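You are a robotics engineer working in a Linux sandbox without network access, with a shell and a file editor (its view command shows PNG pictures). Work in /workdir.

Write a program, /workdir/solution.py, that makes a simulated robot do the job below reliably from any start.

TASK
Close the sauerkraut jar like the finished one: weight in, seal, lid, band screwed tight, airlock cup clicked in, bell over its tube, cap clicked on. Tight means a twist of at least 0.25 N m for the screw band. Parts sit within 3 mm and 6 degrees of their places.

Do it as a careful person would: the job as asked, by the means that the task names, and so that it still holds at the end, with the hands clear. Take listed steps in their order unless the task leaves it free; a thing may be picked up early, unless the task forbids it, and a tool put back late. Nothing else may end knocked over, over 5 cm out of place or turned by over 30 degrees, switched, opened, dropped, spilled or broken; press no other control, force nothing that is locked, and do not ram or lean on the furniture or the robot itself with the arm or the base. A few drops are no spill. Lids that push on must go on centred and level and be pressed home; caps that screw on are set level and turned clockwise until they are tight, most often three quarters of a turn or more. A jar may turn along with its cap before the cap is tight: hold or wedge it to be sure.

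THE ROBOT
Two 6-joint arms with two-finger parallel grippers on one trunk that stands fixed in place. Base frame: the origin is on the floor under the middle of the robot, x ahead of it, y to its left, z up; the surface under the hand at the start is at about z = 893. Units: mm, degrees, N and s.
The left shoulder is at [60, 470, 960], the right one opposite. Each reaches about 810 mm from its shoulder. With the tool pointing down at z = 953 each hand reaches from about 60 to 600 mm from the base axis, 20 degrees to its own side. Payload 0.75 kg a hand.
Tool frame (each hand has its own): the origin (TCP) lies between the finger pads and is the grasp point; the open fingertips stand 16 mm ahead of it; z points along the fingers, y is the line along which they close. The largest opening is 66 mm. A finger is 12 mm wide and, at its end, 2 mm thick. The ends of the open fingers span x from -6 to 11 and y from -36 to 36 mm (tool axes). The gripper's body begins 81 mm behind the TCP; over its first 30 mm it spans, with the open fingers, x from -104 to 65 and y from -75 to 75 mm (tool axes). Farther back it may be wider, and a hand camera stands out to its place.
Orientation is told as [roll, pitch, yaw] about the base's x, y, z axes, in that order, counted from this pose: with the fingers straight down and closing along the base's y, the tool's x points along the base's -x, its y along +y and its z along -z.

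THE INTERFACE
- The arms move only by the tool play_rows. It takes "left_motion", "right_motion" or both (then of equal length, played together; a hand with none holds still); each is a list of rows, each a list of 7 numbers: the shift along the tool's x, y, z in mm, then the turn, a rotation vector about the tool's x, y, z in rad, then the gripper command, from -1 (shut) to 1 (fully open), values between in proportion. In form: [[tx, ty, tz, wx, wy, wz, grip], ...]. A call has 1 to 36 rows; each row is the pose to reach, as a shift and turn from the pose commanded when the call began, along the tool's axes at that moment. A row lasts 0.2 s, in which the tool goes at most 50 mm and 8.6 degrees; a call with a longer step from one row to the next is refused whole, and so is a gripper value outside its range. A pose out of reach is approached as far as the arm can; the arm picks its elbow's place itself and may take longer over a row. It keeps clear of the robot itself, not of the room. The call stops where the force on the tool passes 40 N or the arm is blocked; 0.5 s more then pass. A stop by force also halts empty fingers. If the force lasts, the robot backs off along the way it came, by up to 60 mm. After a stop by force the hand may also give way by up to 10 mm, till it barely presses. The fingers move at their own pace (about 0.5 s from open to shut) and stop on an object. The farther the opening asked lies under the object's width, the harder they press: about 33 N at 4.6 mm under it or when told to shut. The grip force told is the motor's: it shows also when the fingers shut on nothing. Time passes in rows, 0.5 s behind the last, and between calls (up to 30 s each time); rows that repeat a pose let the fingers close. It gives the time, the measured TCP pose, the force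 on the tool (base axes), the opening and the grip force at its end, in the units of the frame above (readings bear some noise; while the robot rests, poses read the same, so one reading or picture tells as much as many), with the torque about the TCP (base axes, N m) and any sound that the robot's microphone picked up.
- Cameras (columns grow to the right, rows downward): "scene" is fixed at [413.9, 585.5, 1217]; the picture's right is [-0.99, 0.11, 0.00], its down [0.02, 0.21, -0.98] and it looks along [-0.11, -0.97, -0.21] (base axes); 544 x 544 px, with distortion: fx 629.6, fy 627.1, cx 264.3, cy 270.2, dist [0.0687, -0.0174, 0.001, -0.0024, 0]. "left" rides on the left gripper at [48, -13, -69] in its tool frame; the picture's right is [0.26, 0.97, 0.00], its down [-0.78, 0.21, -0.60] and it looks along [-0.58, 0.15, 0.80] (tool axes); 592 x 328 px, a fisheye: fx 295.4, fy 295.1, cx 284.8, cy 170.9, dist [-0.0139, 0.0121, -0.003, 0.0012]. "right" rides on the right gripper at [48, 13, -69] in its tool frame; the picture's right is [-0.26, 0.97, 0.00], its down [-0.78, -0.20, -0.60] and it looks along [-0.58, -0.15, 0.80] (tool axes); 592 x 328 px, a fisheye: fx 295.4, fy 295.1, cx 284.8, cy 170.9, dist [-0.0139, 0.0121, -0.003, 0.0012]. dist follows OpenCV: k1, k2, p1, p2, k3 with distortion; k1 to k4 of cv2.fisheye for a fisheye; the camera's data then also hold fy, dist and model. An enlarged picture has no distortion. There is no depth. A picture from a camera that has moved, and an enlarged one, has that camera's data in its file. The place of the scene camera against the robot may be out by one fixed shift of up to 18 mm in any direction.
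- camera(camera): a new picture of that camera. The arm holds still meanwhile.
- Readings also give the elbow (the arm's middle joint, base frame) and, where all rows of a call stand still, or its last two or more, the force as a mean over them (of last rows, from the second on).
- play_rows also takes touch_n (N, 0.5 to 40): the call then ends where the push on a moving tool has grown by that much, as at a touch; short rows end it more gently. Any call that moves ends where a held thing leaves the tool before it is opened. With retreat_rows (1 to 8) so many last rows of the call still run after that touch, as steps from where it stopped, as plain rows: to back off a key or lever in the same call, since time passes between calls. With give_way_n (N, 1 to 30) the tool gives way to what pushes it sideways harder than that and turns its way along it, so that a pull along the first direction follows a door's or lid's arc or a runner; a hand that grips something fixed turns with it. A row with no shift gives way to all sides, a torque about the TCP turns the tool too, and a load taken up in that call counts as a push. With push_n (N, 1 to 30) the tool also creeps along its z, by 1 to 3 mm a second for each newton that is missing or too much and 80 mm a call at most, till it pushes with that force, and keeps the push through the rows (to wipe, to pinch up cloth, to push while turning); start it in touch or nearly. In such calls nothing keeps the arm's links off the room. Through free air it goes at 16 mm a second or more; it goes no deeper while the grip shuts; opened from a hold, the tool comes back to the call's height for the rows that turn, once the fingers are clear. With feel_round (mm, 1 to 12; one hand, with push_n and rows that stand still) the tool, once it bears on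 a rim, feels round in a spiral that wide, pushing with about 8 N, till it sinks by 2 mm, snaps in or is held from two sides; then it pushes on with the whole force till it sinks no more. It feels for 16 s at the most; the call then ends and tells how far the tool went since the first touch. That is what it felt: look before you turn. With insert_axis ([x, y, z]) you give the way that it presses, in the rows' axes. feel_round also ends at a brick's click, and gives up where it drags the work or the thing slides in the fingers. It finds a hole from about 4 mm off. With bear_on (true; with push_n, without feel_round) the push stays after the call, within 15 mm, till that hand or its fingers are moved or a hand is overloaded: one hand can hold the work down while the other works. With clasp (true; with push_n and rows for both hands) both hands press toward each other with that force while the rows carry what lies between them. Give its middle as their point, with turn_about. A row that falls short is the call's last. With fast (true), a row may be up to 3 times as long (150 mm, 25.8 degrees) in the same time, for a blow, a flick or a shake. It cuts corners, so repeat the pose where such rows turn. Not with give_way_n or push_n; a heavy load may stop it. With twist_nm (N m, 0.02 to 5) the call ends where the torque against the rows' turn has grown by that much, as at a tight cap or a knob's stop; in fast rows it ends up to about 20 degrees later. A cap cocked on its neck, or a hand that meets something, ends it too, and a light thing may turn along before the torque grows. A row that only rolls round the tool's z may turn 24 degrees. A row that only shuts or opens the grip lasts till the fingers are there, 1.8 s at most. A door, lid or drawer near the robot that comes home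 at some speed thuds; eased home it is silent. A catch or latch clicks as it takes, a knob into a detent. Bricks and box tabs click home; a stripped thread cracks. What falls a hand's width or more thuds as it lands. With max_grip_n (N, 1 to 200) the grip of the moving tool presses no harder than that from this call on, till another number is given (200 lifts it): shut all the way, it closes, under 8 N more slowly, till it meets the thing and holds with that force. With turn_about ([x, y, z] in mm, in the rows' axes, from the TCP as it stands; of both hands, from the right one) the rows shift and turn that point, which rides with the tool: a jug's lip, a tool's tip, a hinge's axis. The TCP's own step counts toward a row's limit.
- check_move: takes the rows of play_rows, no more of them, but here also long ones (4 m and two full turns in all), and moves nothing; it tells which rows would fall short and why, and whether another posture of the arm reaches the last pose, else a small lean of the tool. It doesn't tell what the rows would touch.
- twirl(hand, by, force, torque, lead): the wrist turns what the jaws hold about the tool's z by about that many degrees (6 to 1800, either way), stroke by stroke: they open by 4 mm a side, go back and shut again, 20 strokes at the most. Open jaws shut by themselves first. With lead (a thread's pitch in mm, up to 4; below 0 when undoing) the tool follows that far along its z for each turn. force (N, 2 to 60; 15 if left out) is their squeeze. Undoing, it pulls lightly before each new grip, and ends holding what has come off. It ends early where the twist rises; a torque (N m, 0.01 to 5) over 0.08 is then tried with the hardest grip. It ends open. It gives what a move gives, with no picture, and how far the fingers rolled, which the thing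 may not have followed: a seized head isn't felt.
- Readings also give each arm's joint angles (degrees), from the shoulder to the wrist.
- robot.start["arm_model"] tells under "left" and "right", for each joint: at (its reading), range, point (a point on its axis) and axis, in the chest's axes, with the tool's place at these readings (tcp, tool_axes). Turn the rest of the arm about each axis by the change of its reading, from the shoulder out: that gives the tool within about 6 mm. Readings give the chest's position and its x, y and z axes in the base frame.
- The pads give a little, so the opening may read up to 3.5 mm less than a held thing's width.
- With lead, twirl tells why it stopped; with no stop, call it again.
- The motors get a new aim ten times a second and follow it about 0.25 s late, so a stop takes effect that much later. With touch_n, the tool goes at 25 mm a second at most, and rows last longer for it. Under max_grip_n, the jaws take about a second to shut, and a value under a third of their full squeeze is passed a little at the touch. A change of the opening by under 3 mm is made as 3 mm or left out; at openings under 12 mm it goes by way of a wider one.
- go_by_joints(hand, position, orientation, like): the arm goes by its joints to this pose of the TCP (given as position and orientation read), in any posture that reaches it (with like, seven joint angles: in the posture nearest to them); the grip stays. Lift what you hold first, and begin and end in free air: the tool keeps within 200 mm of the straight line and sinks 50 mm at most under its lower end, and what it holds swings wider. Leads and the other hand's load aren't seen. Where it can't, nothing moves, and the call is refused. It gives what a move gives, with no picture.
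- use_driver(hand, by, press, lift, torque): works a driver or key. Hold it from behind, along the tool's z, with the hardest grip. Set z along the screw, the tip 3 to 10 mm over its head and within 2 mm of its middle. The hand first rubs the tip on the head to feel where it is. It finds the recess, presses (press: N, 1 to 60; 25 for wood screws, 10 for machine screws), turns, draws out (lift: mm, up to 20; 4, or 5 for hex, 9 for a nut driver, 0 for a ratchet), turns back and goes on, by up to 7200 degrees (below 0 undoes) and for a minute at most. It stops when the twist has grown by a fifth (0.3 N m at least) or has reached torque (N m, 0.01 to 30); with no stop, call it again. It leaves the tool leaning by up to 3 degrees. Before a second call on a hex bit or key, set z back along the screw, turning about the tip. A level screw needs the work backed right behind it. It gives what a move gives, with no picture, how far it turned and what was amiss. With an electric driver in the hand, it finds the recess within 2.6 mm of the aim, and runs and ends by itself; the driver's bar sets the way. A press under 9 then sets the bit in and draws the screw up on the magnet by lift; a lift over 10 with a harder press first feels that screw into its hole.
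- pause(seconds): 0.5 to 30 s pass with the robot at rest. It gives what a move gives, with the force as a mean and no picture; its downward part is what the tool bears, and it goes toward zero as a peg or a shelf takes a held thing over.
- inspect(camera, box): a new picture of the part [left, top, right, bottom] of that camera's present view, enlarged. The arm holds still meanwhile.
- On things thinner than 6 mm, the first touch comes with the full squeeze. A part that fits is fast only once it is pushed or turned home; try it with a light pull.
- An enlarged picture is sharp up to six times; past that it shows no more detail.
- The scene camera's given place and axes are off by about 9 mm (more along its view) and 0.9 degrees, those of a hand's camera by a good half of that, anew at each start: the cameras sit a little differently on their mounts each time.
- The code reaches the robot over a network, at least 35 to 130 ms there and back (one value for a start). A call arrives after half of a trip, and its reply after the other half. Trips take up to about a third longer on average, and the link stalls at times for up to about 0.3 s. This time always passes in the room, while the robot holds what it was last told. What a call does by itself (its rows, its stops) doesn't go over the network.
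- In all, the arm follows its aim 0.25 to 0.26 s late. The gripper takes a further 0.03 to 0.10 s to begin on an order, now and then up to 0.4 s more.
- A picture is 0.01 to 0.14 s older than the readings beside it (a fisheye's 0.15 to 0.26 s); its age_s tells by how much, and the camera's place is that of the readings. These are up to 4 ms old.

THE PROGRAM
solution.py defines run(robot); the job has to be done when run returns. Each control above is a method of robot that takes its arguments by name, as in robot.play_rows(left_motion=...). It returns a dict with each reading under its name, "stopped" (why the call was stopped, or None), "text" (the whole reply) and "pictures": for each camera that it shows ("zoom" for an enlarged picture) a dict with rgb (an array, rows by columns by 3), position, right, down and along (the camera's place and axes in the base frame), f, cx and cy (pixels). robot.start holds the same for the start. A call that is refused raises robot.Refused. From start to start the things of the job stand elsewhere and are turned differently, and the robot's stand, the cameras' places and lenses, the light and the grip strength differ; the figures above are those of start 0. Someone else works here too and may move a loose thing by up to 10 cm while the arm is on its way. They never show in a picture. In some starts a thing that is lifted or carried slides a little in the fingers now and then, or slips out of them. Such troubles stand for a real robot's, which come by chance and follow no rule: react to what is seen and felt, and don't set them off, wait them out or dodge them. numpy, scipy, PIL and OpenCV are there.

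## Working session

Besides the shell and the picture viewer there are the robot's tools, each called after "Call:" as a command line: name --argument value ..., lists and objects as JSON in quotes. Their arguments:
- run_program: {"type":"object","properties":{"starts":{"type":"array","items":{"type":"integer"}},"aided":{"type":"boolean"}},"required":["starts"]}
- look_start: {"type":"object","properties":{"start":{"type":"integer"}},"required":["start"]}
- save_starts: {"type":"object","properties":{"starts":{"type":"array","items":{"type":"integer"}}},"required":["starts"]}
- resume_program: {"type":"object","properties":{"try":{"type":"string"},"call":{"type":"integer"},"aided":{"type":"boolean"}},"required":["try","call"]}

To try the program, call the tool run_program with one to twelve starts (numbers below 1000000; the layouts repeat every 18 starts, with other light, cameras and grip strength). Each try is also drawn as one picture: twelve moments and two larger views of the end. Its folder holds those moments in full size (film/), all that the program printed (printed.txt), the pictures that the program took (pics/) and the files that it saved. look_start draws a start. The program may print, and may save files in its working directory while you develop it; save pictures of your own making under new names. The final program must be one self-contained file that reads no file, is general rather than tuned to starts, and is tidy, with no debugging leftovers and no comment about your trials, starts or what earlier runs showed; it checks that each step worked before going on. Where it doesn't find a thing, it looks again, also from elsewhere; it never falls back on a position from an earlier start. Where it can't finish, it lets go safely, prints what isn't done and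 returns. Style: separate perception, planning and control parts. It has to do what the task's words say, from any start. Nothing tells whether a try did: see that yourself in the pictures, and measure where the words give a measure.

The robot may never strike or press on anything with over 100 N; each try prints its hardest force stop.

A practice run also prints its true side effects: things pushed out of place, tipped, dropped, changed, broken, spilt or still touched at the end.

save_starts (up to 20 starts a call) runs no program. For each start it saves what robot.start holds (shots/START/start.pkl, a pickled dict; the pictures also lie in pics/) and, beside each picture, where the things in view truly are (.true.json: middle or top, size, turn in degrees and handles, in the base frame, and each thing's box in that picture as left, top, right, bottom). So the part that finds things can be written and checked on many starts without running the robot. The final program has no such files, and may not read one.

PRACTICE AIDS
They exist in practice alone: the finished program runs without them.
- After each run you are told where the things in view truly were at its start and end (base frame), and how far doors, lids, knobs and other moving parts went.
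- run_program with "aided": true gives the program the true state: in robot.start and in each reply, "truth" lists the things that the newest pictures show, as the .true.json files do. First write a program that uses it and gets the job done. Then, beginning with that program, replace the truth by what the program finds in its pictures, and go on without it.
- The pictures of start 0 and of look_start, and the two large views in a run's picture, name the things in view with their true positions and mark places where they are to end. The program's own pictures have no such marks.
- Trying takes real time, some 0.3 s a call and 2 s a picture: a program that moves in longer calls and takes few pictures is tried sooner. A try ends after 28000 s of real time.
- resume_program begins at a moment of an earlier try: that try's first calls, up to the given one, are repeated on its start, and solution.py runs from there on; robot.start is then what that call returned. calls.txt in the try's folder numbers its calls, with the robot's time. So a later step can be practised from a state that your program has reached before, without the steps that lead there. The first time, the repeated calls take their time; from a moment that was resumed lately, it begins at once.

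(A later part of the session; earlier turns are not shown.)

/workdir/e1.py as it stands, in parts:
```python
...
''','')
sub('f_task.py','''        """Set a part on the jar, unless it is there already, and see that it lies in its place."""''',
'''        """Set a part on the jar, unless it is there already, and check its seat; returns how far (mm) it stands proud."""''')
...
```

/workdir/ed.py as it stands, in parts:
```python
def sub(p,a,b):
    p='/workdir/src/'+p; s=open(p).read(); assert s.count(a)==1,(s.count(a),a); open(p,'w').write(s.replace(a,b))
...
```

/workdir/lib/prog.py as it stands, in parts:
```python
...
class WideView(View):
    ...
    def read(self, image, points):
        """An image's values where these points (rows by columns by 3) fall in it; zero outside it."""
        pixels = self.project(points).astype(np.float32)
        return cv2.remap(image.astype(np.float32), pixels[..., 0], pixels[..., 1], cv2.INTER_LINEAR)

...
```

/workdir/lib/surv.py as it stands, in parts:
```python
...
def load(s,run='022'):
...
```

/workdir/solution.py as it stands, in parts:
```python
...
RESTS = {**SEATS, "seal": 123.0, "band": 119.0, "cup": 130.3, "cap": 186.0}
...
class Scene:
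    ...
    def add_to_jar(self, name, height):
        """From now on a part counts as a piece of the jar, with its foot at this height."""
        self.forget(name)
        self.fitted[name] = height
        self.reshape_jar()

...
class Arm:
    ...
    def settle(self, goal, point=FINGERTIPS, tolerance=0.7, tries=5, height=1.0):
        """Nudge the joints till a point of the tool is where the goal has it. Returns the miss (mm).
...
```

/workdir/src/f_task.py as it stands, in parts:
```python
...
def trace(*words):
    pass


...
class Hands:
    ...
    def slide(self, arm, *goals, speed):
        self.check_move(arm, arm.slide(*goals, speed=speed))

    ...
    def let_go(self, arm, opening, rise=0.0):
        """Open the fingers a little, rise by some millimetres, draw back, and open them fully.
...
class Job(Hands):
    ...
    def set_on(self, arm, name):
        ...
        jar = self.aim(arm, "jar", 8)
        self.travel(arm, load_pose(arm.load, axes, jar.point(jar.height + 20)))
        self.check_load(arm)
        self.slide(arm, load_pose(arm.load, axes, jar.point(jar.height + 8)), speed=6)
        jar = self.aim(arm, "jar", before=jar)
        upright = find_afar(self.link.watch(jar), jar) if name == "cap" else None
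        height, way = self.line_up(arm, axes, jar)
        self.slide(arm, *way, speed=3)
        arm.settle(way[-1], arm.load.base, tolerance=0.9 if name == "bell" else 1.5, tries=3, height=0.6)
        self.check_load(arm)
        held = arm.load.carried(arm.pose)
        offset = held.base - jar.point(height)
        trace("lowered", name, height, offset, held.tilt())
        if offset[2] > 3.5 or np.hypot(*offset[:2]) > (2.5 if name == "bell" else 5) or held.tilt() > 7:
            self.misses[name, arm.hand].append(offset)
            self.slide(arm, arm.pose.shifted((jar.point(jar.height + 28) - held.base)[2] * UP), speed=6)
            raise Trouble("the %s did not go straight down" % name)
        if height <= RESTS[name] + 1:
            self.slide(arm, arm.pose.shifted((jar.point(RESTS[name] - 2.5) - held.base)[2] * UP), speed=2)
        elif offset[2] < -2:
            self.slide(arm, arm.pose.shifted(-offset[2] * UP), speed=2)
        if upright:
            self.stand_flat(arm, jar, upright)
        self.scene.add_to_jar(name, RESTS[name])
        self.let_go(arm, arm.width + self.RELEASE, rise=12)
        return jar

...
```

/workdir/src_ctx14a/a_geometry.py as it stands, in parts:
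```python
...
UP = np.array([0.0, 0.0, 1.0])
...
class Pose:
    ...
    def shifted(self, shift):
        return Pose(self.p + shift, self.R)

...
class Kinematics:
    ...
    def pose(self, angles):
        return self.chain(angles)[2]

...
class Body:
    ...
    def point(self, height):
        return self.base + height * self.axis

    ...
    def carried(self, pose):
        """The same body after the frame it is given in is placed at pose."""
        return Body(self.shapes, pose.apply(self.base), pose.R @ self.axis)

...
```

View /workdir/v/b145.png

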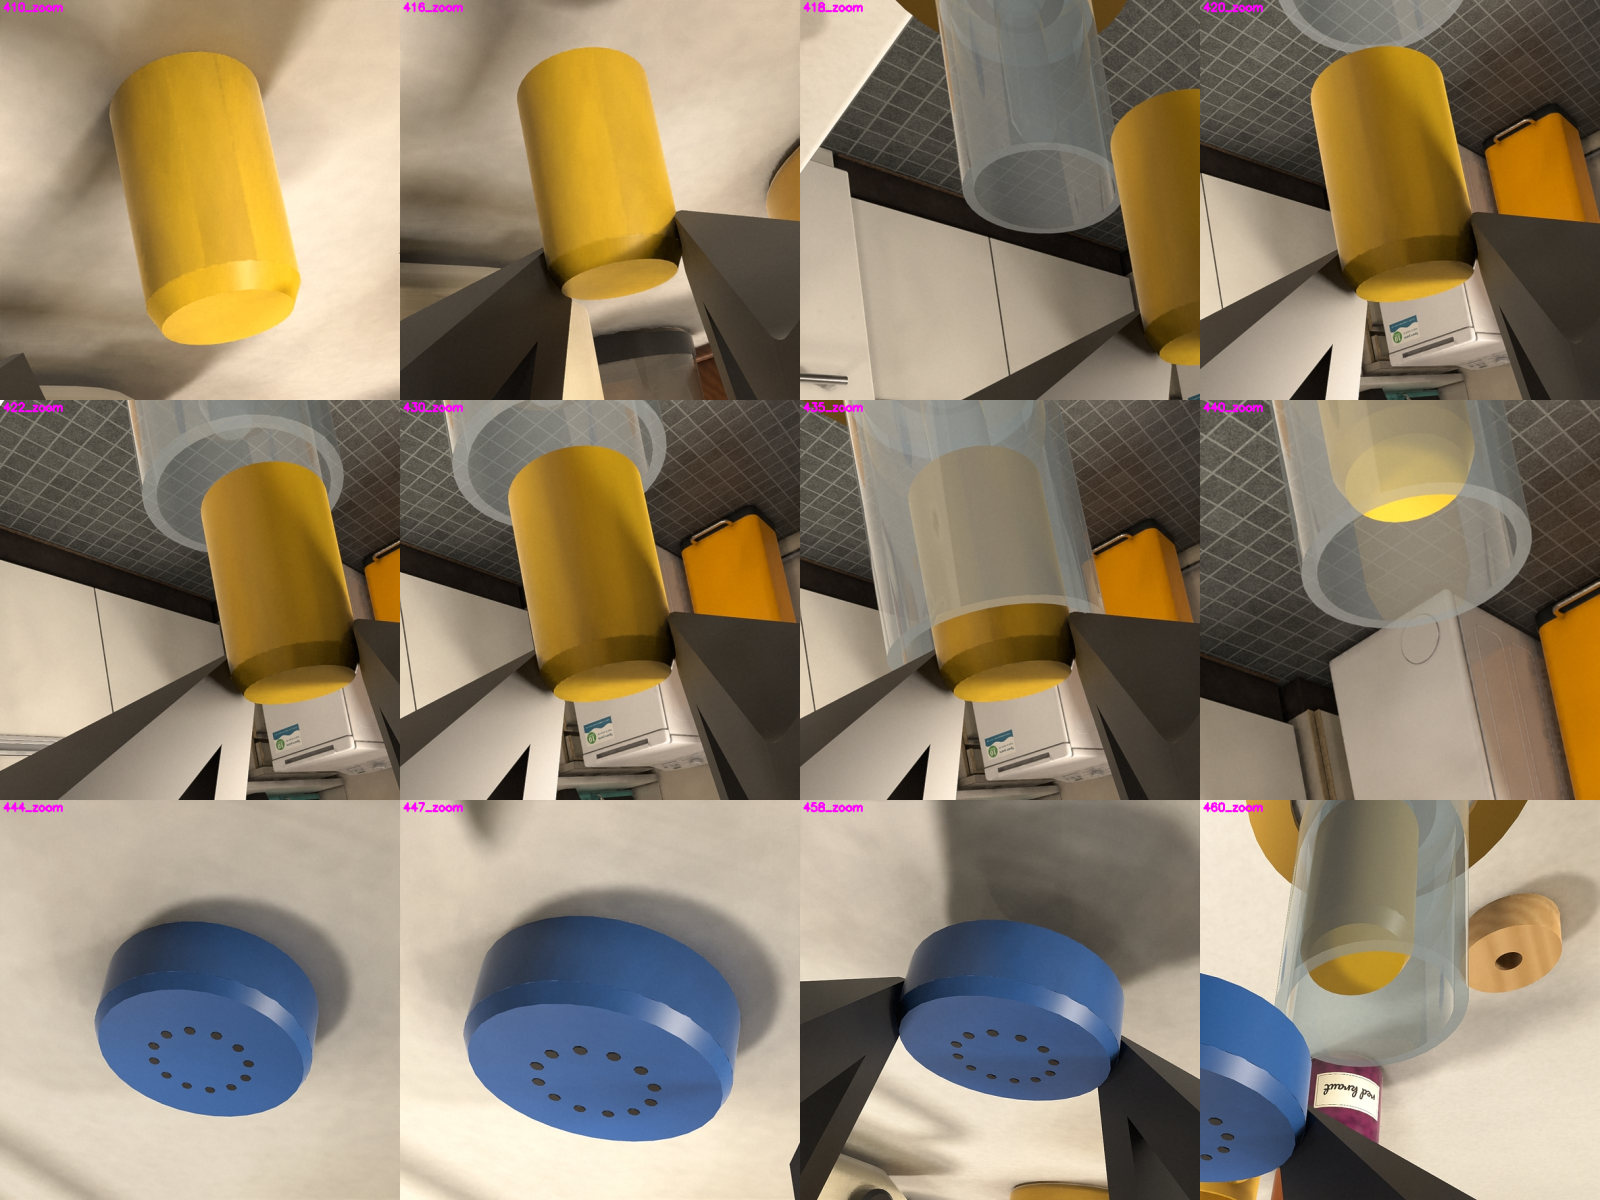

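```bash
cd /workdir; cat > t_bl.py <<'E'
import sys,pickle,glob,re; sys.path.insert(0,'lib')
import numpy as np
np.set_printoptions(suppress=True,linewidth=170,precision=1)
rows=[]
for d in sorted(glob.glob('runs/0[4-6]*')):
    try: out=open(d+'/out.txt').read(); L=pickle.load(open(d+'/log.pkl','rb'))
    except Exception: continue
    first=int(re.match(r'\[(\d+)\]',out).group(1)) if out else 0
    base=first-1 if 'restore gap' in out else 0
    for m in re.finditer(r'\[(\d+)\] lowered bell (\S+) \[(.*?)\] (\S+)',out):
        k=int(m.group(1))-base
        if k>=len(L): continue
        name,kw,r=L[k]
        if name!='inspect' or 'truth' not in r: continue
        T={t['name']:t for t in r['truth']}
        if 'airlock bell' not in T or 'airlock cup' not in T: continue
        p=r['pictures']['zoom']; los=np.array(T['airlock bell']['centre'])-p['position']; dep=np.degrees(np.arctan2(-los[2],np.hypot(*los[:2])))
        u=los[:2]/np.linalg.norm(los[:2]); v=np.array([-u[1],u[0]])
        o=np.array(T['airlock bell']['centre'][:2])-T['airlock cup']['centre'][:2]
        est=np.array(m.group(3).split(),float)
        after=None
        for n2,_,r2 in L[k+1:k+12]:
            T2={t['name']:t for t in r2.get('truth',[]) or []}
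            if n2=='inspect' and 'airlock bell' in T2 and 'airlock cup' in T2:
                after=np.array(T2['airlock bell']['centre'][:2])-T2['airlock cup']['centre'][:2]; break
        if after is None: continue
        rows.append((dep,o@u,o@v,after@u,after@v,est[:2]@u,est[:2]@v))
        print(d[5:],kw['camera'],'dep %.0f'%dep,'held',np.array([o@u,o@v]),'tilt',T['airlock bell']['tilt'],'est',np.array([est[:2]@u,est[:2]@v,est[2]]),'after',np.array([after@u,after@v]),'h',m.group(2), T['airlock bell']['foot_top_z'][0]-893)
R=np.array(rows); print(len(R),R.mean(0).round(2),R.std(0).round(2))
E
python3 t_bl.py
```

```text
040_start20 left dep 42 held [-1.4  0.3] tilt 1 est [0.6 0.4 1.2] after [-0.8 -0.5] h 174.8 176.0
040_start29 left dep 38 held [-0.5  0.8] tilt 0 est [-0.7  0.6  0.6] after [0.3 1.4] h 174.3 175.0
040_start35 right dep 26 held [-1.4 -0.1] tilt 0 est [ 0.1 -0.3  0.6] after [-2.1 -0.9] h 174.8 175.0
044_start30 left dep 21 held [ 0.6 -0.8] tilt 1 est [-0.1 -0.2  0.6] after [ 0.6 -0.8] h 174.3 175.0
044_start31 left dep 41 held [0.9 0.5] tilt 0 est [-0.1  0.8  0.1] after [0.9 0.5] h 174.8 175.0
044_start32 left dep 42 held [ 0.6 -0.8] tilt 0 est [-0.1 -0.3  1.5] after [ 0.6 -0.8] h 175.3 178.0
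044_start33 right dep 21 held [0.5 0.9] tilt 0 est [-0.1  0.7 -0.4] after [-0.3  1.4] h 174.3 174.0
044_start34 right dep 25 held [-0.7  0.7] tilt 0 est [-0.1  0.2 -0.9] after [-0.7  0.7] h 174.8 173.0
044_start78 right dep 42 held [1.4 0.1] tilt 0 est [0.2 0.1 0.6] after [1.4 0.1] h 175.3 175.0
045_start40 left dep 42 held [ 0.6 -0.8] tilt 0 est [-0.1 -0.5  0.6] after [ 0.6 -0.8] h 173.8 174.0
045_start43 left dep 42 held [-1.4  0.3] tilt 0 est [ 0.1  0.1 -0.5] after [-1.4  0.3] h 175.8 176.0
045_start47 left dep 35 held [0. 0.] tilt 0 est [ 0.4 -0.   1. ] after [0.8 0.5] h 174.3 175.0
045_start51 right dep 42 held [-1.4 -0.4] tilt 1 est [0.  0.3 0.5] after [-1.4 -0.4] h 174.8 175.0
045_start53 right dep 20 held [ 0.8 -0.7] tilt 0 est [ 0.3 -0.6 -0.6] after [ 0.8 -0.7] h 175.3 175.0
045_start56 left dep 42 held [-0.3 -1.4] tilt 0 est [ 0.3 -0.8 -0.1] after [-0.3 -1.4] h 175.3 176.0
046_start36 right dep 21 held [1.4 0.3] tilt 1 est [-0.1 -0.5 -1.1] after [1.4 0.3] h 174.8 174.0
046_start38 left dep 28 held [-0.6  0.8] tilt 1 est [-0.3  0.7  0.1] after [0. 0.] h 174.8 174.0
046_start41 right dep 18 held [0. 0.] tilt 1 est [-0.4  0.1  0.2] after [0.8 0.6] h 175.8 174.0
046_start42 right dep 42 held [-0.6 -0.8] tilt 0 est [ 0.5 -0.4 -0.4] after [-0.6 -0.8] h 175.3 174.0
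046_start52 right dep 20 held [0. 0.] tilt 0 est [0.2 0.2 0.6] after [ 0.7 -0.7] h 174.8 175.0
046_start53 right dep 21 held [0. 0.] tilt 1 est [ 0.  -0.8 -0.2] after [0. 0.] h 175.8 176.0
058_start65 left dep 37 held [-0.8 -0.5] tilt 0 est [-0.5  0.1 -0.1] after [-0.8 -0.5] h 173.3 173.0
058_start74 left dep 29 held [-0.6  0.8] tilt 0 est [-0.2  0.5 -0.8] after [0. 0.] h 174.8 174.0
058_start89 right dep 19 held [ 0.6 -0.8] tilt 0 est [ 0.4 -0.1  1. ] after [ 0.6 -0.8] h 175.3 177.0
058_start94 left dep 38 held [ 0.6 -0.8] tilt 1 est [ 0.4 -0.   0.3] after [ 0.6 -0.8] h 174.3 175.0
061_start94 left dep 77 held [ 0.5 -0.9] tilt 1 est [ 1.4 -0.4  0.3] after [0. 0.] h 180.3 181.0
062_start74 left dep 44 held [-2.2 -0.4] tilt 173 est [-3.2 -0.1  7.9] after [ 0.6 -0.8] h 174.3 180.0
062_start74 left dep 39 held [1.6 1.2] tilt 179 est [2.9 0.2 5.8] after [0.2 1.4] h 175.3 181.0
062_start74 left dep 40 held [-2.2 -0.4] tilt 179 est [-1.5 -0.3  5.7] after [-0.2 -1.4] h 175.3 180.0
062_start74 left dep 41 held [ 2.8 -0.3] tilt 175 est [ 2.9 -0.8  5.7] after [-2.8  0.3] h 175.3 180.0
062_start74 left dep 37 held [-1.4  0.2] tilt 180 est [-2.   0.5  5.2] after [-2.   0.9] h 175.8 181.0
062_start74 left dep 39 held [0. 0.] tilt 179 est [ 0.6 -0.4  5.2] after [-1.4  0.2] h 175.8 180.0
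062_start74 left dep 39 held [0. 0.] tilt 178 est [0.8 0.1 4.9] after [-26.1 216.3] h 175.8 180.0
063_start74 left dep 74 held [0. 0.] tilt 1 est [-0.1 -0.5 -0.1] after [0.5 1.3] h 177.8 178.0
065_start128 left dep 28 held [-0.1 -1.4] tilt 0 est [-0.5 -0.2 -0.9] after [-0.1 -1.4] h 174.8 175.0
065_start129 left dep 26 held [0. 0.] tilt 0 est [ 0.  -0.2 -1.1] after [-0.8 -0.6] h 174.8 174.0
068_start132 right dep 43 held [1.4 0.2] tilt 0 est [-0.1 -0.   0.6] after [1.4 0.2] h 174.3 175.0
068_start133 left dep 41 held [0. 0.] tilt 1 est [ 0.1 -0.2  0.5] after [-0.5  0.9] h 175.3 176.0
068_start134 left dep 42 held [-0.6  0.8] tilt 0 est [-0.1  0.6 -0.9] after [-1.4  0.2] h 174.8 175.0
068_start136 right dep 30 held [0. 0.] tilt 1 est [ 0.4  0.4 -0.6] after [0. 0.] h 174.8 173.0
068_start138 right dep 17 held [ 1.4 -0.1] tilt 1 est [ 0.6 -0.1  0.3] after [ 1.4 -0.1] h 174.3 175.0
068_start139 left dep 41 held [ 0.5 -0.9] tilt 0 est [ 0.1 -0.5  0.1] after [ 0.5 -0.9] h 174.3 174.0
069_start135 left dep 41 held [ 1.4 -0.2] tilt 1 est [ 0.4 -0.1 -1.2] after [0.8 0.6] h 175.8 174.0
069_start137 left dep 38 held [-0.9 -0.5] tilt 0 est [-0.8  0.6  0.2] after [-0.3 -1.4] h 172.8 173.0
069_start140 left dep 41 held [-0.8 -0.6] tilt 1 est [-0.3  0.3 -0.4] after [0. 0.] h 178.8 178.0
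069_start141 right dep 43 held [-1.3 -0.5] tilt 0 est [ 0.  -0.5  0.4] after [-1.3 -0.5] h 173.8 175.0
46 [36.  -0.  -0.1 -0.7  4.6  0.1 -0. ] [12.1  1.   0.6  3.9 31.6  0.9  0.4]
```

```bash
cd /workdir; cat > probe.py <<'E'
def run(robot):
    r = robot.play_rows(left_motion=[[0, 0, 0, 0, 0, 0, 1]])
    print(r["right_position"], r["right_orientation"], r["right_grip_width"], r["right_contact_force"], r["right_joint angles"])
    r = robot.camera(camera="scene")
    for t in r["truth"]:
        if t["name"] in ("sauerkraut jar", "airlock cup", "airlock bell", "dust cap"):
            print(t["name"], t["centre"], t["tilt"], t["foot_top_z"], t.get("box"))
    b = [t for t in r["truth"] if t["name"] == "airlock cup"][0]["box"]
    x, y = (b[0] + b[2]) // 2, b[1]
    robot.inspect(camera="scene", box=[int(x - 45), int(y - 45), int(x + 45), int(y + 45)])
E
cp probe.py solution.py
```

```text
(no output)
```

Call:
resume_program --try "070_start145" --call 395 --aided true

```text
start 145: the program crashed; ended at 654 s after 2 calls; force stops 0; side effects: pk bell is still touched; picture: runs/072_start145/film.png
truly, at the start (base frame, mm): sauerkraut jar middle [412.0, -3.0, 955.0], turned 83.0 degrees; pickle weight middle [330.0, 132.0, 906.0], turned -16.0 degrees; jar seal middle [308.0, 40.0, 898.0], turned 1.0 degrees; airlock lid middle [342.0, -183.0, 904.0], turned -178.0 degrees; airlock bell middle [506.0, -183.0, 908.0], turned -15.0 degrees; screw band middle [438.0, 106.0, 902.0], turned 167.0 degrees; airlock cup middle [544.0, 17.0, 910.0], turned -14.0 degrees; dust cap middle [401.0, -82.0, 899.0], turned -171.0 degrees; waffle iron lid middle [470.0, -349.0, 982.0], turned to -0.0 degrees (shut 0.0, open 100.0); airlock stand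 middle [532.0, 110.0, 903.0], turned 180.0 degrees; waffle iron dial middle [528.0, -263.0, 929.0], turned to 0.0 degrees (shut 0.0, open 90.0); waffle iron middle [470.0, -366.0, 929.0], turned 180.0 degrees; finished kraut jar middle [620.0, -30.0, 992.0], turned -135.0 degrees; batter jug middle [634.0, -159.0, 943.0], turned 110.0 degrees
truly, at the end (base frame, mm): sauerkraut jar middle [346.0, 117.0, 955.0], turned 80.0 degrees; pickle weight middle [346.0, 117.0, 996.0], turned 10.0 degrees; jar seal middle [346.0, 117.0, 1016.0], turned -64.0 degrees; airlock lid middle [345.0, 117.0, 1026.0], turned -126.0 degrees; airlock bell middle [344.0, 116.0, 1079.0], turned 84.0 degrees; screw band middle [346.0, 117.0, 1016.0], turned 45.0 degrees; airlock cup middle [345.0, 117.0, 1055.0], turned 164.0 degrees; dust cap middle [401.0, -82.0, 899.0], turned -171.0 degrees; airlock stand middle [532.0, 110.0, 903.0], turned 180.0 degrees; finished kraut jar middle [620.0, -30.0, 992.0], turned -135.0 degrees; top baking drawer middle [540.0, -44.0, 743.0], slid to 0.0 (shut 0.0, open 392.0); batter jug middle [634.0, -159.0, 943.0], turned 110.0 degrees
truly, parts that move: waffle iron lid turns from 0 (shut) to 100 (open) degrees: -0 at the start, -0 to -0 on the way, -0 at the end; waffle iron dial turns from 0 (shut) to 90 (open) degrees: 0 at the start, 0 to 0 on the way, 0 at the end; top baking drawer slides from 0 (shut) to 392 (open) mm: 0 at the start, 0 to 0 on the way, 0 at the end; vacuum pump knob slides from 0 (shut) to 26 (open) mm: -0 at the start, -0 to -0 on the way, -0 at the end; vacuum canister lid turns from 0 (shut) to 102 (open) degrees: -0 at the start, -0 to -0 on the way, -0 at the end; coffee mill crank turns from 0 (shut) to 360 (open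) degrees: -0 at the start, -0 to -0 on the way, -0 at the end; second baking drawer slides from 0 (shut) to 392 (open) mm: 0 at the start, 0 to 0 on the way, 0 at the end
[342.9, 107.8, 1099.9] [1.0, -46.9, 63.2] 19.6 [-3.0, -4.1, -4.6] [63.7, 29.8, 0.0, 51.4, 0.9, 51.8, -0.3]
sauerkraut jar [346.0, 117.0, 955.0] 0 [893.0, 1018.0] None
airlock bell [344.0, 116.0, 1079.0] 0 [1063.0, 1094.0] None
airlock cup [345.0, 117.0, 1055.0] 0 [1023.0, 1088.0] None
dust cap [401.0, -82.0, 899.0] 0 [893.0, 905.0] None
Traceback (most recent call last):
  File "solution.py", line 8, in run
    b = [t for t in r["truth"] if t["name"] == "airlock cup"][0]["box"]
        ~~~~~~~~~~~~~~~~~~~~~~~~~~~~~~~~~~~~~~~~~~~~~~~~~~~~~~~~^^^^^^^
KeyError: 'box'
```

```bash
cd /workdir; cp cand_070.py solution.py; cp -r src src_ctx14b; cat > e2.py <<'E'
from ed import *
sub('f_task.py','''        arm.settle(way[-1], arm.load.base, tolerance=0.9 if name == "bell" else 1.5, tries=3, height=0.6)
''','''        tolerance, tries = (0.8, 6) if name == "bell" else (1.5, 3)
        arm.settle(way[-1], arm.load.base, tolerance, tries, height=0.6)
''')
sub('f_task.py','''            self.slide(arm, arm.pose.shifted(-offset[2] * UP), speed=2)
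''','''            centred = arm.pose.shifted(-offset)
            self.slide(arm, centred, speed=2)
            arm.settle(centred, arm.load.base, tolerance, tries, height=0.3)
''')
sub('f_task.py','''        self.scene.add_to_jar(name, RESTS[name])
        self.let_go(arm, arm.width + self.RELEASE, rise=12)
''','''        trace("release", name, arm.load.carried(arm.pose).base - jar.point(height))
        self.scene.add_to_jar(name, RESTS[name])
        self.let_go(arm, arm.width + self.RELEASE, rise=12)
''')
E
python3 e2.py; grep -hE "\] lowered" runs/0[4-6]*/out.txt | awk '{gsub(/[\[\]]/," "); if ($7<-2) print $3,$4,$5,$6,$7}'; grep -n "depth(" src/*.py; grep -n "def depth" -A6 src/a_geometry.py | tail -12; ./dev.sh
```

```text
seal 124.0 -0.02 0.27 -2.01
seal 124.0 -0.14 -2.34 -2.53
seal 124.0 -3.19 1.66 -2.41
weight 98.0 0.05 -0.79 -2.1
src/a_geometry.py:312:    def depth(self, origins, directions, clear=False):
src/c_perception.py:97:            depth = np.minimum(depth, thing.depth(self.pose.p[None], rays, clear=True))
src/c_perception.py:126:    def depth(self, origins, directions, clear=False):
src/c_perception.py:138:    return np.min([np.full(len(directions), np.inf)] + [thing.depth(eye[None], directions, clear) for thing in things], axis=0)
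src/c_perception.py:160:        border = contour & np.isinf(body.depth(eye[None], view.rays(pixels + 3 * normals), clear=True))
src/c_perception.py:364:    colours[nearest(others, eye, rays) < body.depth(eye[None], rays, clear=True)] = ""
312:    def depth(self, origins, directions, clear=False):
313-        """How far rays go before an opaque part of the body stops them, or with clear, any part."""
314-        frame = self.frame()
315-        o, d = frame.local(origins), directions @ frame.R
316-        return np.min([np.full(len(d), np.inf)] + [s.hits(o, d)[0] for s in self.shapes if clear or not s.clear], axis=0)
317-
318-    def colours_seen(self, eye, directions):
```

Call:
run_program --starts '[145,128]' --aided true

```text
start 145: the program ran to its end; ended at 740 s after 447 calls; force stops 0; side effects: none; picture: runs/073_start145/film.png
truly, at the start (base frame, mm): sauerkraut jar middle [412.0, -3.0, 955.0], turned 83.0 degrees; pickle weight middle [330.0, 132.0, 906.0], turned -16.0 degrees; jar seal middle [308.0, 40.0, 898.0], turned 1.0 degrees; airlock lid middle [342.0, -183.0, 904.0], turned -178.0 degrees; airlock bell middle [506.0, -183.0, 908.0], turned -15.0 degrees; screw band middle [438.0, 106.0, 902.0], turned 167.0 degrees; airlock cup middle [544.0, 17.0, 910.0], turned -14.0 degrees; dust cap middle [401.0, -82.0, 899.0], turned -171.0 degrees; waffle iron lid middle [470.0, -349.0, 982.0], turned to -0.0 degrees (shut 0.0, open 100.0); airlock stand middle [532.0, 110.0, 903.0], turned 180.0 degrees; waffle iron dial middle [528.0, -263.0, 929.0], turned to 0.0 degrees (shut 0.0, open 90.0); waffle iron middle [470.0, -366.0, 929.0], turned 180.0 degrees; finished kraut jar middle [620.0, -30.0, 992.0], turned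 -135.0 degrees; batter jug middle [634.0, -159.0, 943.0], turned 110.0 degrees
truly, at the end (base frame, mm): sauerkraut jar middle [350.0, 119.0, 955.0], turned 78.0 degrees; pickle weight middle [349.0, 120.0, 996.0], turned 39.0 degrees; jar seal middle [350.0, 119.0, 1016.0], turned -51.0 degrees; airlock lid middle [350.0, 119.0, 1026.0], turned -124.0 degrees; airlock bell middle [349.0, 119.0, 1061.0], turned 84.0 degrees; screw band middle [350.0, 119.0, 1016.0], turned 61.0 degrees; airlock cup middle [350.0, 119.0, 1055.0], turned 149.0 degrees; dust cap middle [350.0, 119.0, 1084.0], turned 179.0 degrees; waffle iron lid middle [470.0, -349.0, 982.0], turned to -0.0 degrees (shut 0.0, open 100.0); waffle iron middle [470.0, -366.0, 929.0], turned 180.0 degrees; waffle iron dial middle [528.0, -263.0, 929.0], turned to 0.0 degrees (shut 0.0, open 90.0)
truly, parts that move: waffle iron lid turns from 0 (shut) to 100 (open) degrees: -0 at the start, -0 to -0 on the way, -0 at the end; waffle iron dial turns from 0 (shut) to 90 (open) degrees: 0 at the start, 0 to 0 on the way, 0 at the end; top baking drawer slides from 0 (shut) to 392 (open) mm: 0 at the start, 0 to 0 on the way, 0 at the end; vacuum pump knob slides from 0 (shut) to 26 (open) mm: -0 at the start, -0 to -0 on the way, -0 at the end; vacuum canister lid turns from 0 (shut) to 102 (open) degrees: -0 at the start, -0 to -0 on the way, -0 at the end; vacuum release button slides from 0 (shut) to 3 (open) mm: -0 at the start, -0 to -0 on the way, -0 at the end; coffee mill crank turns from 0 (shut) to 360 (open) degrees: -0 at the start, -0 to -0 on the way, -0 at the end; second baking drawer slides from 0 (shut) to 392 (open) mm: 0 at the start, 0 to 0 on the way, 0 at the end
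undone []

start 128: the program ran to its end; ended at 844 s after 519 calls; force stops 0; side effects: none; picture: runs/073_start128/film.png
truly, at the start (base frame, mm): sauerkraut jar middle [474.0, 123.0, 955.0], turned -103.0 degrees; pickle weight middle [414.0, 32.0, 906.0], turned 76.0 degrees; jar seal middle [445.0, -48.0, 898.0], turned -55.0 degrees; airlock lid middle [629.0, -13.0, 904.0], turned 102.0 degrees; airlock bell middle [347.0, 107.0, 908.0], turned 0.0 degrees; screw band middle [370.0, 182.0, 902.0], turned -134.0 degrees; airlock cup middle [578.0, 337.0, 910.0], turned -103.0 degrees; dust cap middle [499.0, 21.0, 899.0], turned -137.0 degrees; airlock stand middle [440.0, 242.0, 903.0], turned -135.0 degrees; finished kraut jar middle [601.0, 205.0, 992.0], turned -90.0 degrees
truly, at the end (base frame, mm): sauerkraut jar middle [413.0, 99.0, 955.0], turned -111.0 degrees; pickle weight middle [412.0, 101.0, 996.0], turned 30.0 degrees; airlock lid middle [413.0, 99.0, 1026.0], turned 66.0 degrees; airlock bell middle [410.0, 98.0, 1061.0], turned -37.0 degrees; screw band middle [413.0, 99.0, 1016.0], turned -12.0 degrees; airlock cup middle [413.0, 99.0, 1055.0], turned 80.0 degrees; dust cap middle [413.0, 99.0, 1084.0], turned 154.0 degrees; airlock stand middle [440.0, 242.0, 903.0], turned -135.0 degrees
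truly, parts that move: waffle iron dial turns from 0 (shut) to 90 (open) degrees: 0 at the start, 0 to 0 on the way, 0 at the end; waffle iron lid turns from 0 (shut) to 100 (open) degrees: -0 at the start, -0 to -0 on the way, -0 at the end; top baking drawer slides from 0 (shut) to 392 (open) mm: 0 at the start, 0 to 0 on the way, 0 at the end; vacuum pump knob slides from 0 (shut) to 26 (open) mm: -0 at the start, -0 to -0 on the way, -0 at the end; vacuum canister lid turns from 0 (shut) to 102 (open) degrees: -0 at the start, -0 to -0 on the way, -0 at the end; second baking drawer slides from 0 (shut) to 392 (open) mm: 0 at the start, 0 to 0 on the way, 0 at the end
undone []
```

```bash
cd /workdir; cp cand_070.py solution.py; sed -n '/grasp bell/,$p' runs/073_start128/out.txt | cut -c1-170; cat > t_tb.py <<'E'
import sys,pickle; sys.path.insert(0,'lib')
import numpy as np
d=sys.argv[1]; a=int(sys.argv[2]); base=int(sys.argv[3]) if len(sys.argv)>3 else 0
L=pickle.load(open('runs/%s/log.pkl'%d,'rb'))
for k in range(max(a-base,1),len(L)):
    n,kw,r=L[k]; T={t['name']:t for t in r.get('truth',[]) or []}
    if n in('inspect','camera'):
        print(k+base,kw['camera'],*['%s %s t%s'%(m[-4:],T[m]['centre'],T[m]['tilt']) for m in('sauerkraut jar','airlock cup','airlock bell','dust cap') if m in T])
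    else:
        h='left' if 'left_motion' in kw else 'right'
        print(k+base,'   ',h,len(kw[h+'_motion']),r[h+'_position'],r[h+'_grip_width'],r[h+'_contact_force'])
E
```

```text
[378] grasp bell 12.3 left 42.0
[381] aim bell [ 0.1  -1.29  1.32] tilt 0.51 sup 0.95 0.96 132 [0.37 0.06 0.22]
[383] aim bell [-0.41  0.33  0.54] tilt 0.57 sup 0.87 0.88 174 [0.18 0.05 0.1 ]
[395] grip 1.18 20.1 11.2
[397] load bell [-0.26  1.12 -0.16] turned 0.43 sup 0.9 0.91 124 w 20.1
[399] aim jar [-1.31  0.65  1.15] tilt 0.4 sup 0.9 0.62 121 [0.23 0.09 0.19]
[401] load bell [-0.04  0.    0.06] turned 0.41 sup 0.97 0.95 123 w 20.1
[403] aim jar [-0.54  0.6  -0.64] tilt 0.49 sup 0.91 0.77 85 [0.19 0.12 0.14]
[407] lined up bell [ 0.24 -0.3   0.81]
[408] load bell [ 0.01 -0.   -0.  ] turned 0.03 sup 0.97 0.96 123 w 20.1
[416] load bell [ 0.03 -0.03 -0.01] turned 0.14 sup 0.54 0.63 123 w 20.1
[416] lowered bell 175.8 [-1.88 -1.17  0.25] 0.33
[416] release bell [-1.88 -1.17  0.25]
[420] seat bell [0.25 0.1  0.91] 7.66 1.0 0.93 117
[420] CHECKPOINT 7 420
[420] TIME 662.1 504.8 wall 631.61 cpu 91.91 table 894.27
[420]   ERR jar [-1.91  6.34  2.38] [0. 0. 1.] tilt 0
[420]   TRUE bell [-1.  0.] z [151. 186.] tilt 8 yaw -38.0
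[420] staging cap 27.54 [] right 30.0 [440.54 -50.28 915.22]
[424] aim cap [-1.3   1.33 -0.05] tilt 0.23 sup 0.02 0.02 176 [1.67 1.88 1.92]
[425] aim cap [-2.11  1.53 -3.48] tilt 0.06 sup 0.03 0.03 92 [3.75 3.64 3.82]
[426] presence cap 0.09
[426] PRINT cap clicked on: the cap is not where it was
[434] examine left cap [427.5   37.5  903.27] [426.38  40.9  891.56] [-0.06 -0.    1.  ] 0.83 0.84 96
[434] staging cap 33.52 67.53 right 42.0 [421.8    6.74 914.62]
[438] aim cap [ 0.59  0.78 -0.77] tilt 0.22 sup 0.86 0.89 173 [0.08 0.28 0.12]
[440] aim cap [ 0.19  0.21 -0.4 ] tilt 0.17 sup 0.8 0.85 211 [0.06 0.18 0.08]
[447] grip 0.23 39.4 13.7
[449] load cap [-0.34  0.46  0.27] turned 0.12 sup 0.88 0.87 155 w 39.4
[451] load cap [ 0.   -0.03 -0.  ] turned 0.03 sup 0.92 0.88 155 w 39.4
[458] aim cap [-0.32 -0.   -0.57] tilt 0.08 sup 0.85 0.89 170 [0.08 0.25 0.13]
[458] grasp cap 16.27 left 36.0
[462] aim cap [ 0.39 -0.77  0.99] tilt 0.59 sup 0.91 0.94 169 [0.16 0.1  0.14]
[464] aim cap [ 0.17 -0.43  0.26] tilt 0.62 sup 0.88 0.91 205 [0.1  0.07 0.09]
[474] grip 0.49 39.4 13.9
[476] load cap [ 0.45  0.3  -0.05] turned 0.67 sup 0.95 0.91 148 w 39.4
[478] aim jar [ 1.01 -0.61  0.48] tilt 0.54 sup 0.96 0.6 95 [0.15 0.1  0.15]
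[480] load cap [-0.01 -0.01  0.  ] turned 0.11 sup 0.98 0.97 150 w 39.4
[482] aim jar [ 0.23  0.35 -0.94] tilt 0.47 sup 0.89 0.42 114 [0.12 0.08 0.15]
[489] lined up cap [ 0.73 -0.01 -0.28]
[490] load cap [-0.02 -0.01 -0.01] turned 0.04 sup 0.91 0.93 150 w 39.4
[492] load cap [ 0.01  0.02 -0.01] turned 0.16 sup 0.98 0.97 150 w 39.4
[492] lowered cap 186.8 [-0.8   0.03 -1.07] 0.25
[494] sway [-0.3   0.21 -0.  ] 0.94 0.68 212 [-7.83 -9.42 16.52]
[494] release cap [-0.35 -0.05 -1.24]
[498] seat cap [-0.2  -0.27  1.13] 0.36 1.0 0.99 153
[498] pressing left 18.0
[500] aim jar [ 0.26  0.21 -0.63] tilt 0.4 sup 0.88 0.78 226 [0.07 0.05 0.13]
[502] aim jar [-0.37 -0.26  0.06] tilt 0.36 sup 0.89 0.69 311 [0.05 0.03 0.08]
[511] press 4 [0.09 0.16] [-0.01 -0.02] [7.7, -5.7, 10.5]
[512] press 8 [-0.33  0.49] [ 0.02 -0.06] [4.5, -4.7, 10.1]
[513] press 12 [-1.69  1.61] [ 0.12 -0.16] [-5.3, 5.6, 4.1]
[514] EVENT play_rows ['heard: snap'] None
[514] press 16 [-0.06 -0.39] [ 0.12 -0.14] [0.6, -1.5, 15.0]
[518] CHECKPOINT 8 518
[518] TIME 840.0 751.4 wall 770.79 cpu 109.48 table 894.15
[518]   ERR jar [-0.59  5.91  1.59] [0. 0. 1.] tilt 0
[518]   TRUE cap [0. 0.] z [185. 197.] tilt 0 yaw 154.0
[519] UNDONE []
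[519] TIME 843.8 751.4 wall 772.29 cpu 109.52 table 894.15
[519]   ERR jar [-0.59  5.91  1.59] [0. 0. 1.] tilt 0
[519]   TRUE weight [-1.  2.] z [ 90. 116.] tilt 0 yaw 30.0
[519]   TRUE seal [0. 0.] z [118. 127.] tilt 0 yaw -28.0
[519]   TRUE lid [0. 0.] z [122. 144.] tilt 0 yaw 66.0
[519]   TRUE band [0. 0.] z [113. 132.] tilt 0 yaw -12.0
[519]   TRUE cup [0. 0.] z [130. 195.] tilt 0 yaw 80.0
[519]   TRUE bell [-3. -1.] z [153. 184.] tilt 0 yaw -37.0
[519]   TRUE cap [0. 0.] z [185. 197.] tilt 0 yaw 154.0
```

```bash
cd /workdir; python3 t_tb.py 073_start128 402 | awk '$1<424 || $2!="" && ($0 ~ /bell/)' | cut -c1-190; awk '$1>=404 && $1<=416' runs/073_start128/nudges.txt; sed -n '/^class Kinematics/,/^class /p' src/a_geometry.py
```

```text
402     left 5 [407.0, 104.0, 1139.4] 20.1 [1.7, -1.0, -1.6]
403 left  jar [413.0, 99.0, 955.0] t0  cup [413.0, 99.0, 1055.0] t0 bell [413.0, 98.0, 1110.0] t0  cap [499.0, 21.0, 899.0] t0
404     left 5 [406.1, 103.7, 1136.7] 20.1 [6.6, -7.2, 5.0]
405     left 4 [406.5, 106.0, 1135.6] 20.1 [1.3, -1.1, -1.0]
406     left 4 [405.1, 105.0, 1135.8] 20.1 [2.0, -2.8, 0.0]
407     left 4 [406.2, 105.1, 1136.2] 20.1 [6.8, -5.1, 2.8]
408 left  jar [413.0, 99.0, 955.0] t0  cup [413.0, 99.0, 1055.0] t0 bell [412.0, 99.0, 1107.0] t1  cap [499.0, 21.0, 899.0] t0
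409     left 11 [405.3, 105.6, 1114.7] 20.1 [2.7, -3.3, -1.4]
410     left 4 [405.6, 104.5, 1115.0] 20.1 [3.1, -3.6, 4.2]
411     left 4 [404.9, 106.1, 1113.6] 20.1 [2.6, -0.4, -1.0]
412     left 4 [404.5, 104.4, 1114.5] 20.1 [-1.1, -0.2, -0.9]
413     left 4 [405.1, 106.2, 1113.6] 20.1 [-1.7, 2.0, -2.3]
414     left 4 [404.1, 104.5, 1113.5] 20.1 [3.5, -2.2, 2.1]
415     left 4 [404.6, 104.8, 1114.0] 20.1 [0.1, -0.6, -0.8]
416 left  jar [413.0, 99.0, 955.0] t0  cup [413.0, 99.0, 1055.0] t0 bell [410.0, 98.0, 1085.0] t1  cap [499.0, 21.0, 899.0] t0
417     left 2 [404.3, 104.6, 1114.1] 28.2 [1.5, -1.2, -0.5]
418     left 11 [376.0, 129.3, 1157.4] 28.2 [4.2, -4.9, 5.2]
419     left 2 [375.9, 130.1, 1156.9] 66.0 [2.1, -2.4, -0.1]
420 left  jar [413.0, 99.0, 955.0] t0  cup [413.0, 99.0, 1055.0] t0 bell [412.0, 99.0, 1061.0] t8  cap [499.0, 21.0, 899.0] t0
421     left 14 [226.2, 387.9, 1164.1] 66.0 [1.0, -1.0, 4.0]
422     right 2 [218.9, -404.7, 1164.5] 65.7 [0.2, -0.3, 0.5]
423     right 22 [478.2, -7.3, 946.1] 65.7 [-1.1, -1.7, -0.8]
424 right  jar [413.0, 99.0, 955.0] t0  cup [413.0, 99.0, 1055.0] t0 bell [412.0, 99.0, 1061.0] t8  cap [428.0, 35.0, 899.0] t0
425 right  jar [413.0, 99.0, 955.0] t0  cup [413.0, 99.0, 1055.0] t0 bell [412.0, 99.0, 1061.0] t8  cap [428.0, 35.0, 899.0] t0
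426 right  jar [413.0, 99.0, 955.0] t0  cup [413.0, 99.0, 1055.0] t0 bell [412.0, 99.0, 1061.0] t8  cap [428.0, 35.0, 899.0] t0
428 right  jar [413.0, 99.0, 955.0] t0  cup [413.0, 99.0, 1055.0] t0 bell [412.0, 99.0, 1061.0] t8  cap [428.0, 35.0, 899.0] t0
431 left  jar [413.0, 99.0, 955.0] t0  cup [413.0, 99.0, 1055.0] t0 bell [412.0, 99.0, 1061.0] t8  cap [428.0, 35.0, 899.0] t0
434 left  jar [413.0, 99.0, 955.0] t0  cup [413.0, 99.0, 1055.0] t0 bell [412.0, 99.0, 1061.0] t8  cap [428.0, 35.0, 899.0] t0
438 right  jar [413.0, 99.0, 955.0] t0  cup [413.0, 99.0, 1055.0] t0 bell [412.0, 99.0, 1061.0] t8  cap [428.0, 35.0, 899.0] t0
440 right  jar [413.0, 99.0, 955.0] t0  cup [413.0, 99.0, 1055.0] t0 bell [412.0, 99.0, 1061.0] t8  cap [428.0, 35.0, 899.0] t0
449 right  jar [413.0, 99.0, 955.0] t0  cup [413.0, 99.0, 1055.0] t0 bell [412.0, 99.0, 1061.0] t8  cap [428.0, 36.0, 916.0] t0
451 right  jar [413.0, 99.0, 955.0] t0  cup [413.0, 99.0, 1055.0] t0 bell [412.0, 99.0, 1061.0] t8  cap [425.0, 6.0, 916.0] t0
458 right  jar [413.0, 99.0, 955.0] t0  cup [413.0, 99.0, 1055.0] t0 bell [412.0, 99.0, 1061.0] t8  cap [424.0, 6.0, 899.0] t0
462 left  jar [413.0, 99.0, 955.0] t0  cup [413.0, 99.0, 1055.0] t0 bell [412.0, 99.0, 1061.0] t8  cap [424.0, 6.0, 899.0] t0
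464 left  jar [413.0, 99.0, 955.0] t0  cup [413.0, 99.0, 1055.0] t0 bell [412.0, 99.0, 1061.0] t8  cap [424.0, 6.0, 899.0] t0
476 left  jar [413.0, 99.0, 955.0] t0  cup [413.0, 99.0, 1055.0] t0 bell [412.0, 99.0, 1061.0] t8  cap [424.0, 6.0, 919.0] t0
478 left  jar [413.0, 99.0, 955.0] t0  cup [413.0, 99.0, 1055.0] t0 bell [412.0, 99.0, 1061.0] t8  cap [412.0, 101.0, 1120.0] t1
480 left  jar [413.0, 99.0, 955.0] t0  cup [413.0, 99.0, 1055.0] t0 bell [412.0, 99.0, 1061.0] t8  cap [413.0, 100.0, 1114.0] t0
482 left  jar [413.0, 99.0, 955.0] t0  cup [413.0, 99.0, 1055.0] t0 bell [412.0, 99.0, 1061.0] t8  cap [414.0, 100.0, 1102.0] t0
483 scene  jar [413.0, 99.0, 955.0] t0  cup [413.0, 99.0, 1055.0] t0 bell [412.0, 99.0, 1061.0] t8  cap [414.0, 100.0, 1102.0] t0
490 left  jar [413.0, 99.0, 955.0] t0  cup [413.0, 99.0, 1055.0] t0 bell [412.0, 99.0, 1061.0] t8  cap [419.0, 94.0, 1097.0] t14
492 left  jar [413.0, 99.0, 956.0] t0  cup [413.0, 99.0, 1055.0] t0 bell [410.0, 98.0, 1061.0] t0  cap [413.0, 99.0, 1085.0] t0
494 scene  jar [413.0, 99.0, 955.0] t0  cup [413.0, 99.0, 1055.0] t0 bell [410.0, 98.0, 1061.0] t0  cap [413.0, 99.0, 1085.0] t1
498 left  jar [413.0, 99.0, 955.0] t0  cup [413.0, 99.0, 1055.0] t0 bell [411.0, 98.0, 1061.0] t0  cap [413.0, 99.0, 1085.0] t0
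500 left  jar [413.0, 99.0, 955.0] t0  cup [413.0, 99.0, 1055.0] t0 bell [411.0, 98.0, 1061.0] t0  cap [413.0, 99.0, 1085.0] t0
502 left  jar [413.0, 99.0, 955.0] t0  cup [413.0, 99.0, 1055.0] t0 bell [411.0, 98.0, 1061.0] t0  cap [413.0, 99.0, 1085.0] t0
405 0.0 0.0 0.0 -0.432 0.469 0.092 0.0 0.0 0.0 0.0 0.0 0.0 0.021 -0.026 -0.004 -0.799 0.511 0.788
406 0.0 0.0 0.0 0.291 0.0 -0.494 0.0 0.0 0.0 -0.0 0.0 0.0 -0.01 -0.042 0.026 0.659 0.032 -0.64
407 0.0 0.0 0.0 -0.324 -0.127 0.0 0.0 0.0 0.0 0.0 0.0 -0.0 0.031 0.048 -0.066 -0.409 -0.162 0.046
410 0.0 0.119 0.0 -0.413 -0.094 0.226 0.0 0.0 0.0 0.0 0.0 0.0 0.184 0.054 0.002 -0.4 -0.352 0.236
411 0.0 0.0 0.0 -0.56 0.27 0.425 0.0 0.0 0.0 -0.0 -0.0 0.0 0.016 -0.069 0.109 -0.328 0.465 0.208
412 0.0 0.081 0.0 -0.289 -0.343 0.297 0.0 0.0 0.0 -0.0 0.0 0.0 0.168 0.032 -0.065 0.014 -0.282 0.16
413 0.0 0.086 0.0 -0.8 0.0 0.515 0.0 0.081 0.0 -0.289 -0.0 0.0 0.165 -0.014 0.022 -1.256 0.302 1.013
414 0.0 0.093 0.0 0.0 -0.288 -0.128 0.0 0.167 0.0 -0.0 0.0 0.0 0.188 0.058 -0.006 0.104 -0.149 -0.161
415 -0.6 0.0 0.0 1.042 -0.155 -0.655 0.0 0.0 0.0 0.0 -0.0 -0.0 -0.352 -0.045 0.039 1.007 -0.125 -0.527
class Kinematics:
    """One arm: waist, shoulder, elbow and a three-joint wrist."""

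    def __init__(self, start, hand):
        model = start["arm_model"][hand]
        chest = Pose(start["chest position"], np.array(start["chest axes"]).T)
        self.joints = [i for i, (low, high) in enumerate(model["range"]) if high > low]
        self.limits = np.array(model["range"], float)[self.joints].T + [[4], [-4]]
        self.limits[0, 4] = 12  # a straight wrist can't be steered
        self.points = chest.apply(np.array(model["point"])[self.joints])
        self.axes = unit(np.array(model["axis"])[self.joints] @ chest.R.T)
        self.tool = read_pose(start, hand)
        self.points, self.axes, self.tool = self.chain(-np.array(model["at"])[self.joints])
        self.shoulder = self.points[1]
        self.wrist = self.tool.local(self.points[4])
        self.ahead = unit(np.cross(self.axes[1], UP))
        self.aside = np.cross(self.axes[0], self.ahead)
        upper, fore = self.points[2] - self.points[1], self.points[4] - self.points[2]
        self.lengths = np.linalg.norm(upper), np.linalg.norm(fore)
        self.slopes = np.arctan2(upper[2], upper @ self.ahead), np.arctan2(fore[2], fore @ self.ahead)
        self.wrist_axes = np.array([np.cross(self.axes[4], self.axes[3]), self.axes[4], self.axes[3]])
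        self.span = sum(self.lengths)

    def chain(self, angles):
        """The joints' points and axes and the tool's pose at these angles."""
        frame, points, axes = Pose(), [], []
        for point, axis, angle in zip(self.points, self.axes, angles):
            points.append(frame.apply(point))
            axes.append(frame.R @ axis)
            R = spin(axis, angle)
            frame = frame @ Pose(point - R @ point, R)
        return np.array(points), np.array(axes), frame @ self.tool

    def pose(self, angles):
        return self.chain(angles)[2]

    def rates(self, angles, point):
        """Shift (mm) of a point of the tool and turn (degrees) of the tool per degree of each joint."""
        points, axes, tool = self.chain(angles)
        return np.r_[np.radians(np.cross(axes, tool.apply(point) - points)).T, axes.T]

    def solve(self, pose):
        """Joint angles (elbow up, wrist bent down) for a pose, and the reach to spare (mm)."""
        to_wrist = pose.apply(self.wrist) - self.shoulder
        l1, l2 = self.lengths
        distance = np.linalg.norm(to_wrist)
        d = min(max(distance, 100), self.span - 1e-3)
        waist = np.arctan2(self.aside @ to_wrist, self.ahead @ to_wrist)
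        rise = np.arcsin(to_wrist[2] / distance)
        shoulder = self.slopes[0] - rise - np.arccos((l1 * l1 + d * d - l2 * l2) / (2 * l1 * d))
        elbow = self.slopes[1] - rise + np.arccos((l2 * l2 + d * d - l1 * l1) / (2 * l2 * d)) - shoulder
        rest = (turn(self.axes[0] * waist) @ turn(self.axes[1] * (shoulder + elbow))).T @ pose.R @ self.tool.R.T
        m = self.wrist_axes @ rest @ self.wrist_axes.T
        wrist = [np.arctan2(m[1, 2], m[0, 2]), np.arccos(min(max(m[2, 2], -1), 1)),
                 np.arctan2(m[2, 1], -m[2, 0]) * np.sign(self.axes[5] @ self.axes[3])]
        return np.degrees([waist, shoulder, elbow, *wrist]), self.span - distance

    def ease(self, pose):
        """How far (mm or degrees) a pose is from the arm's limits; below zero it is out of reach."""
        angles, spare = self.solve(pose)
        return min(spare - 2.5, np.min(angles - self.limits[0]), np.min(self.limits[1] - angles))


class Shape:
```

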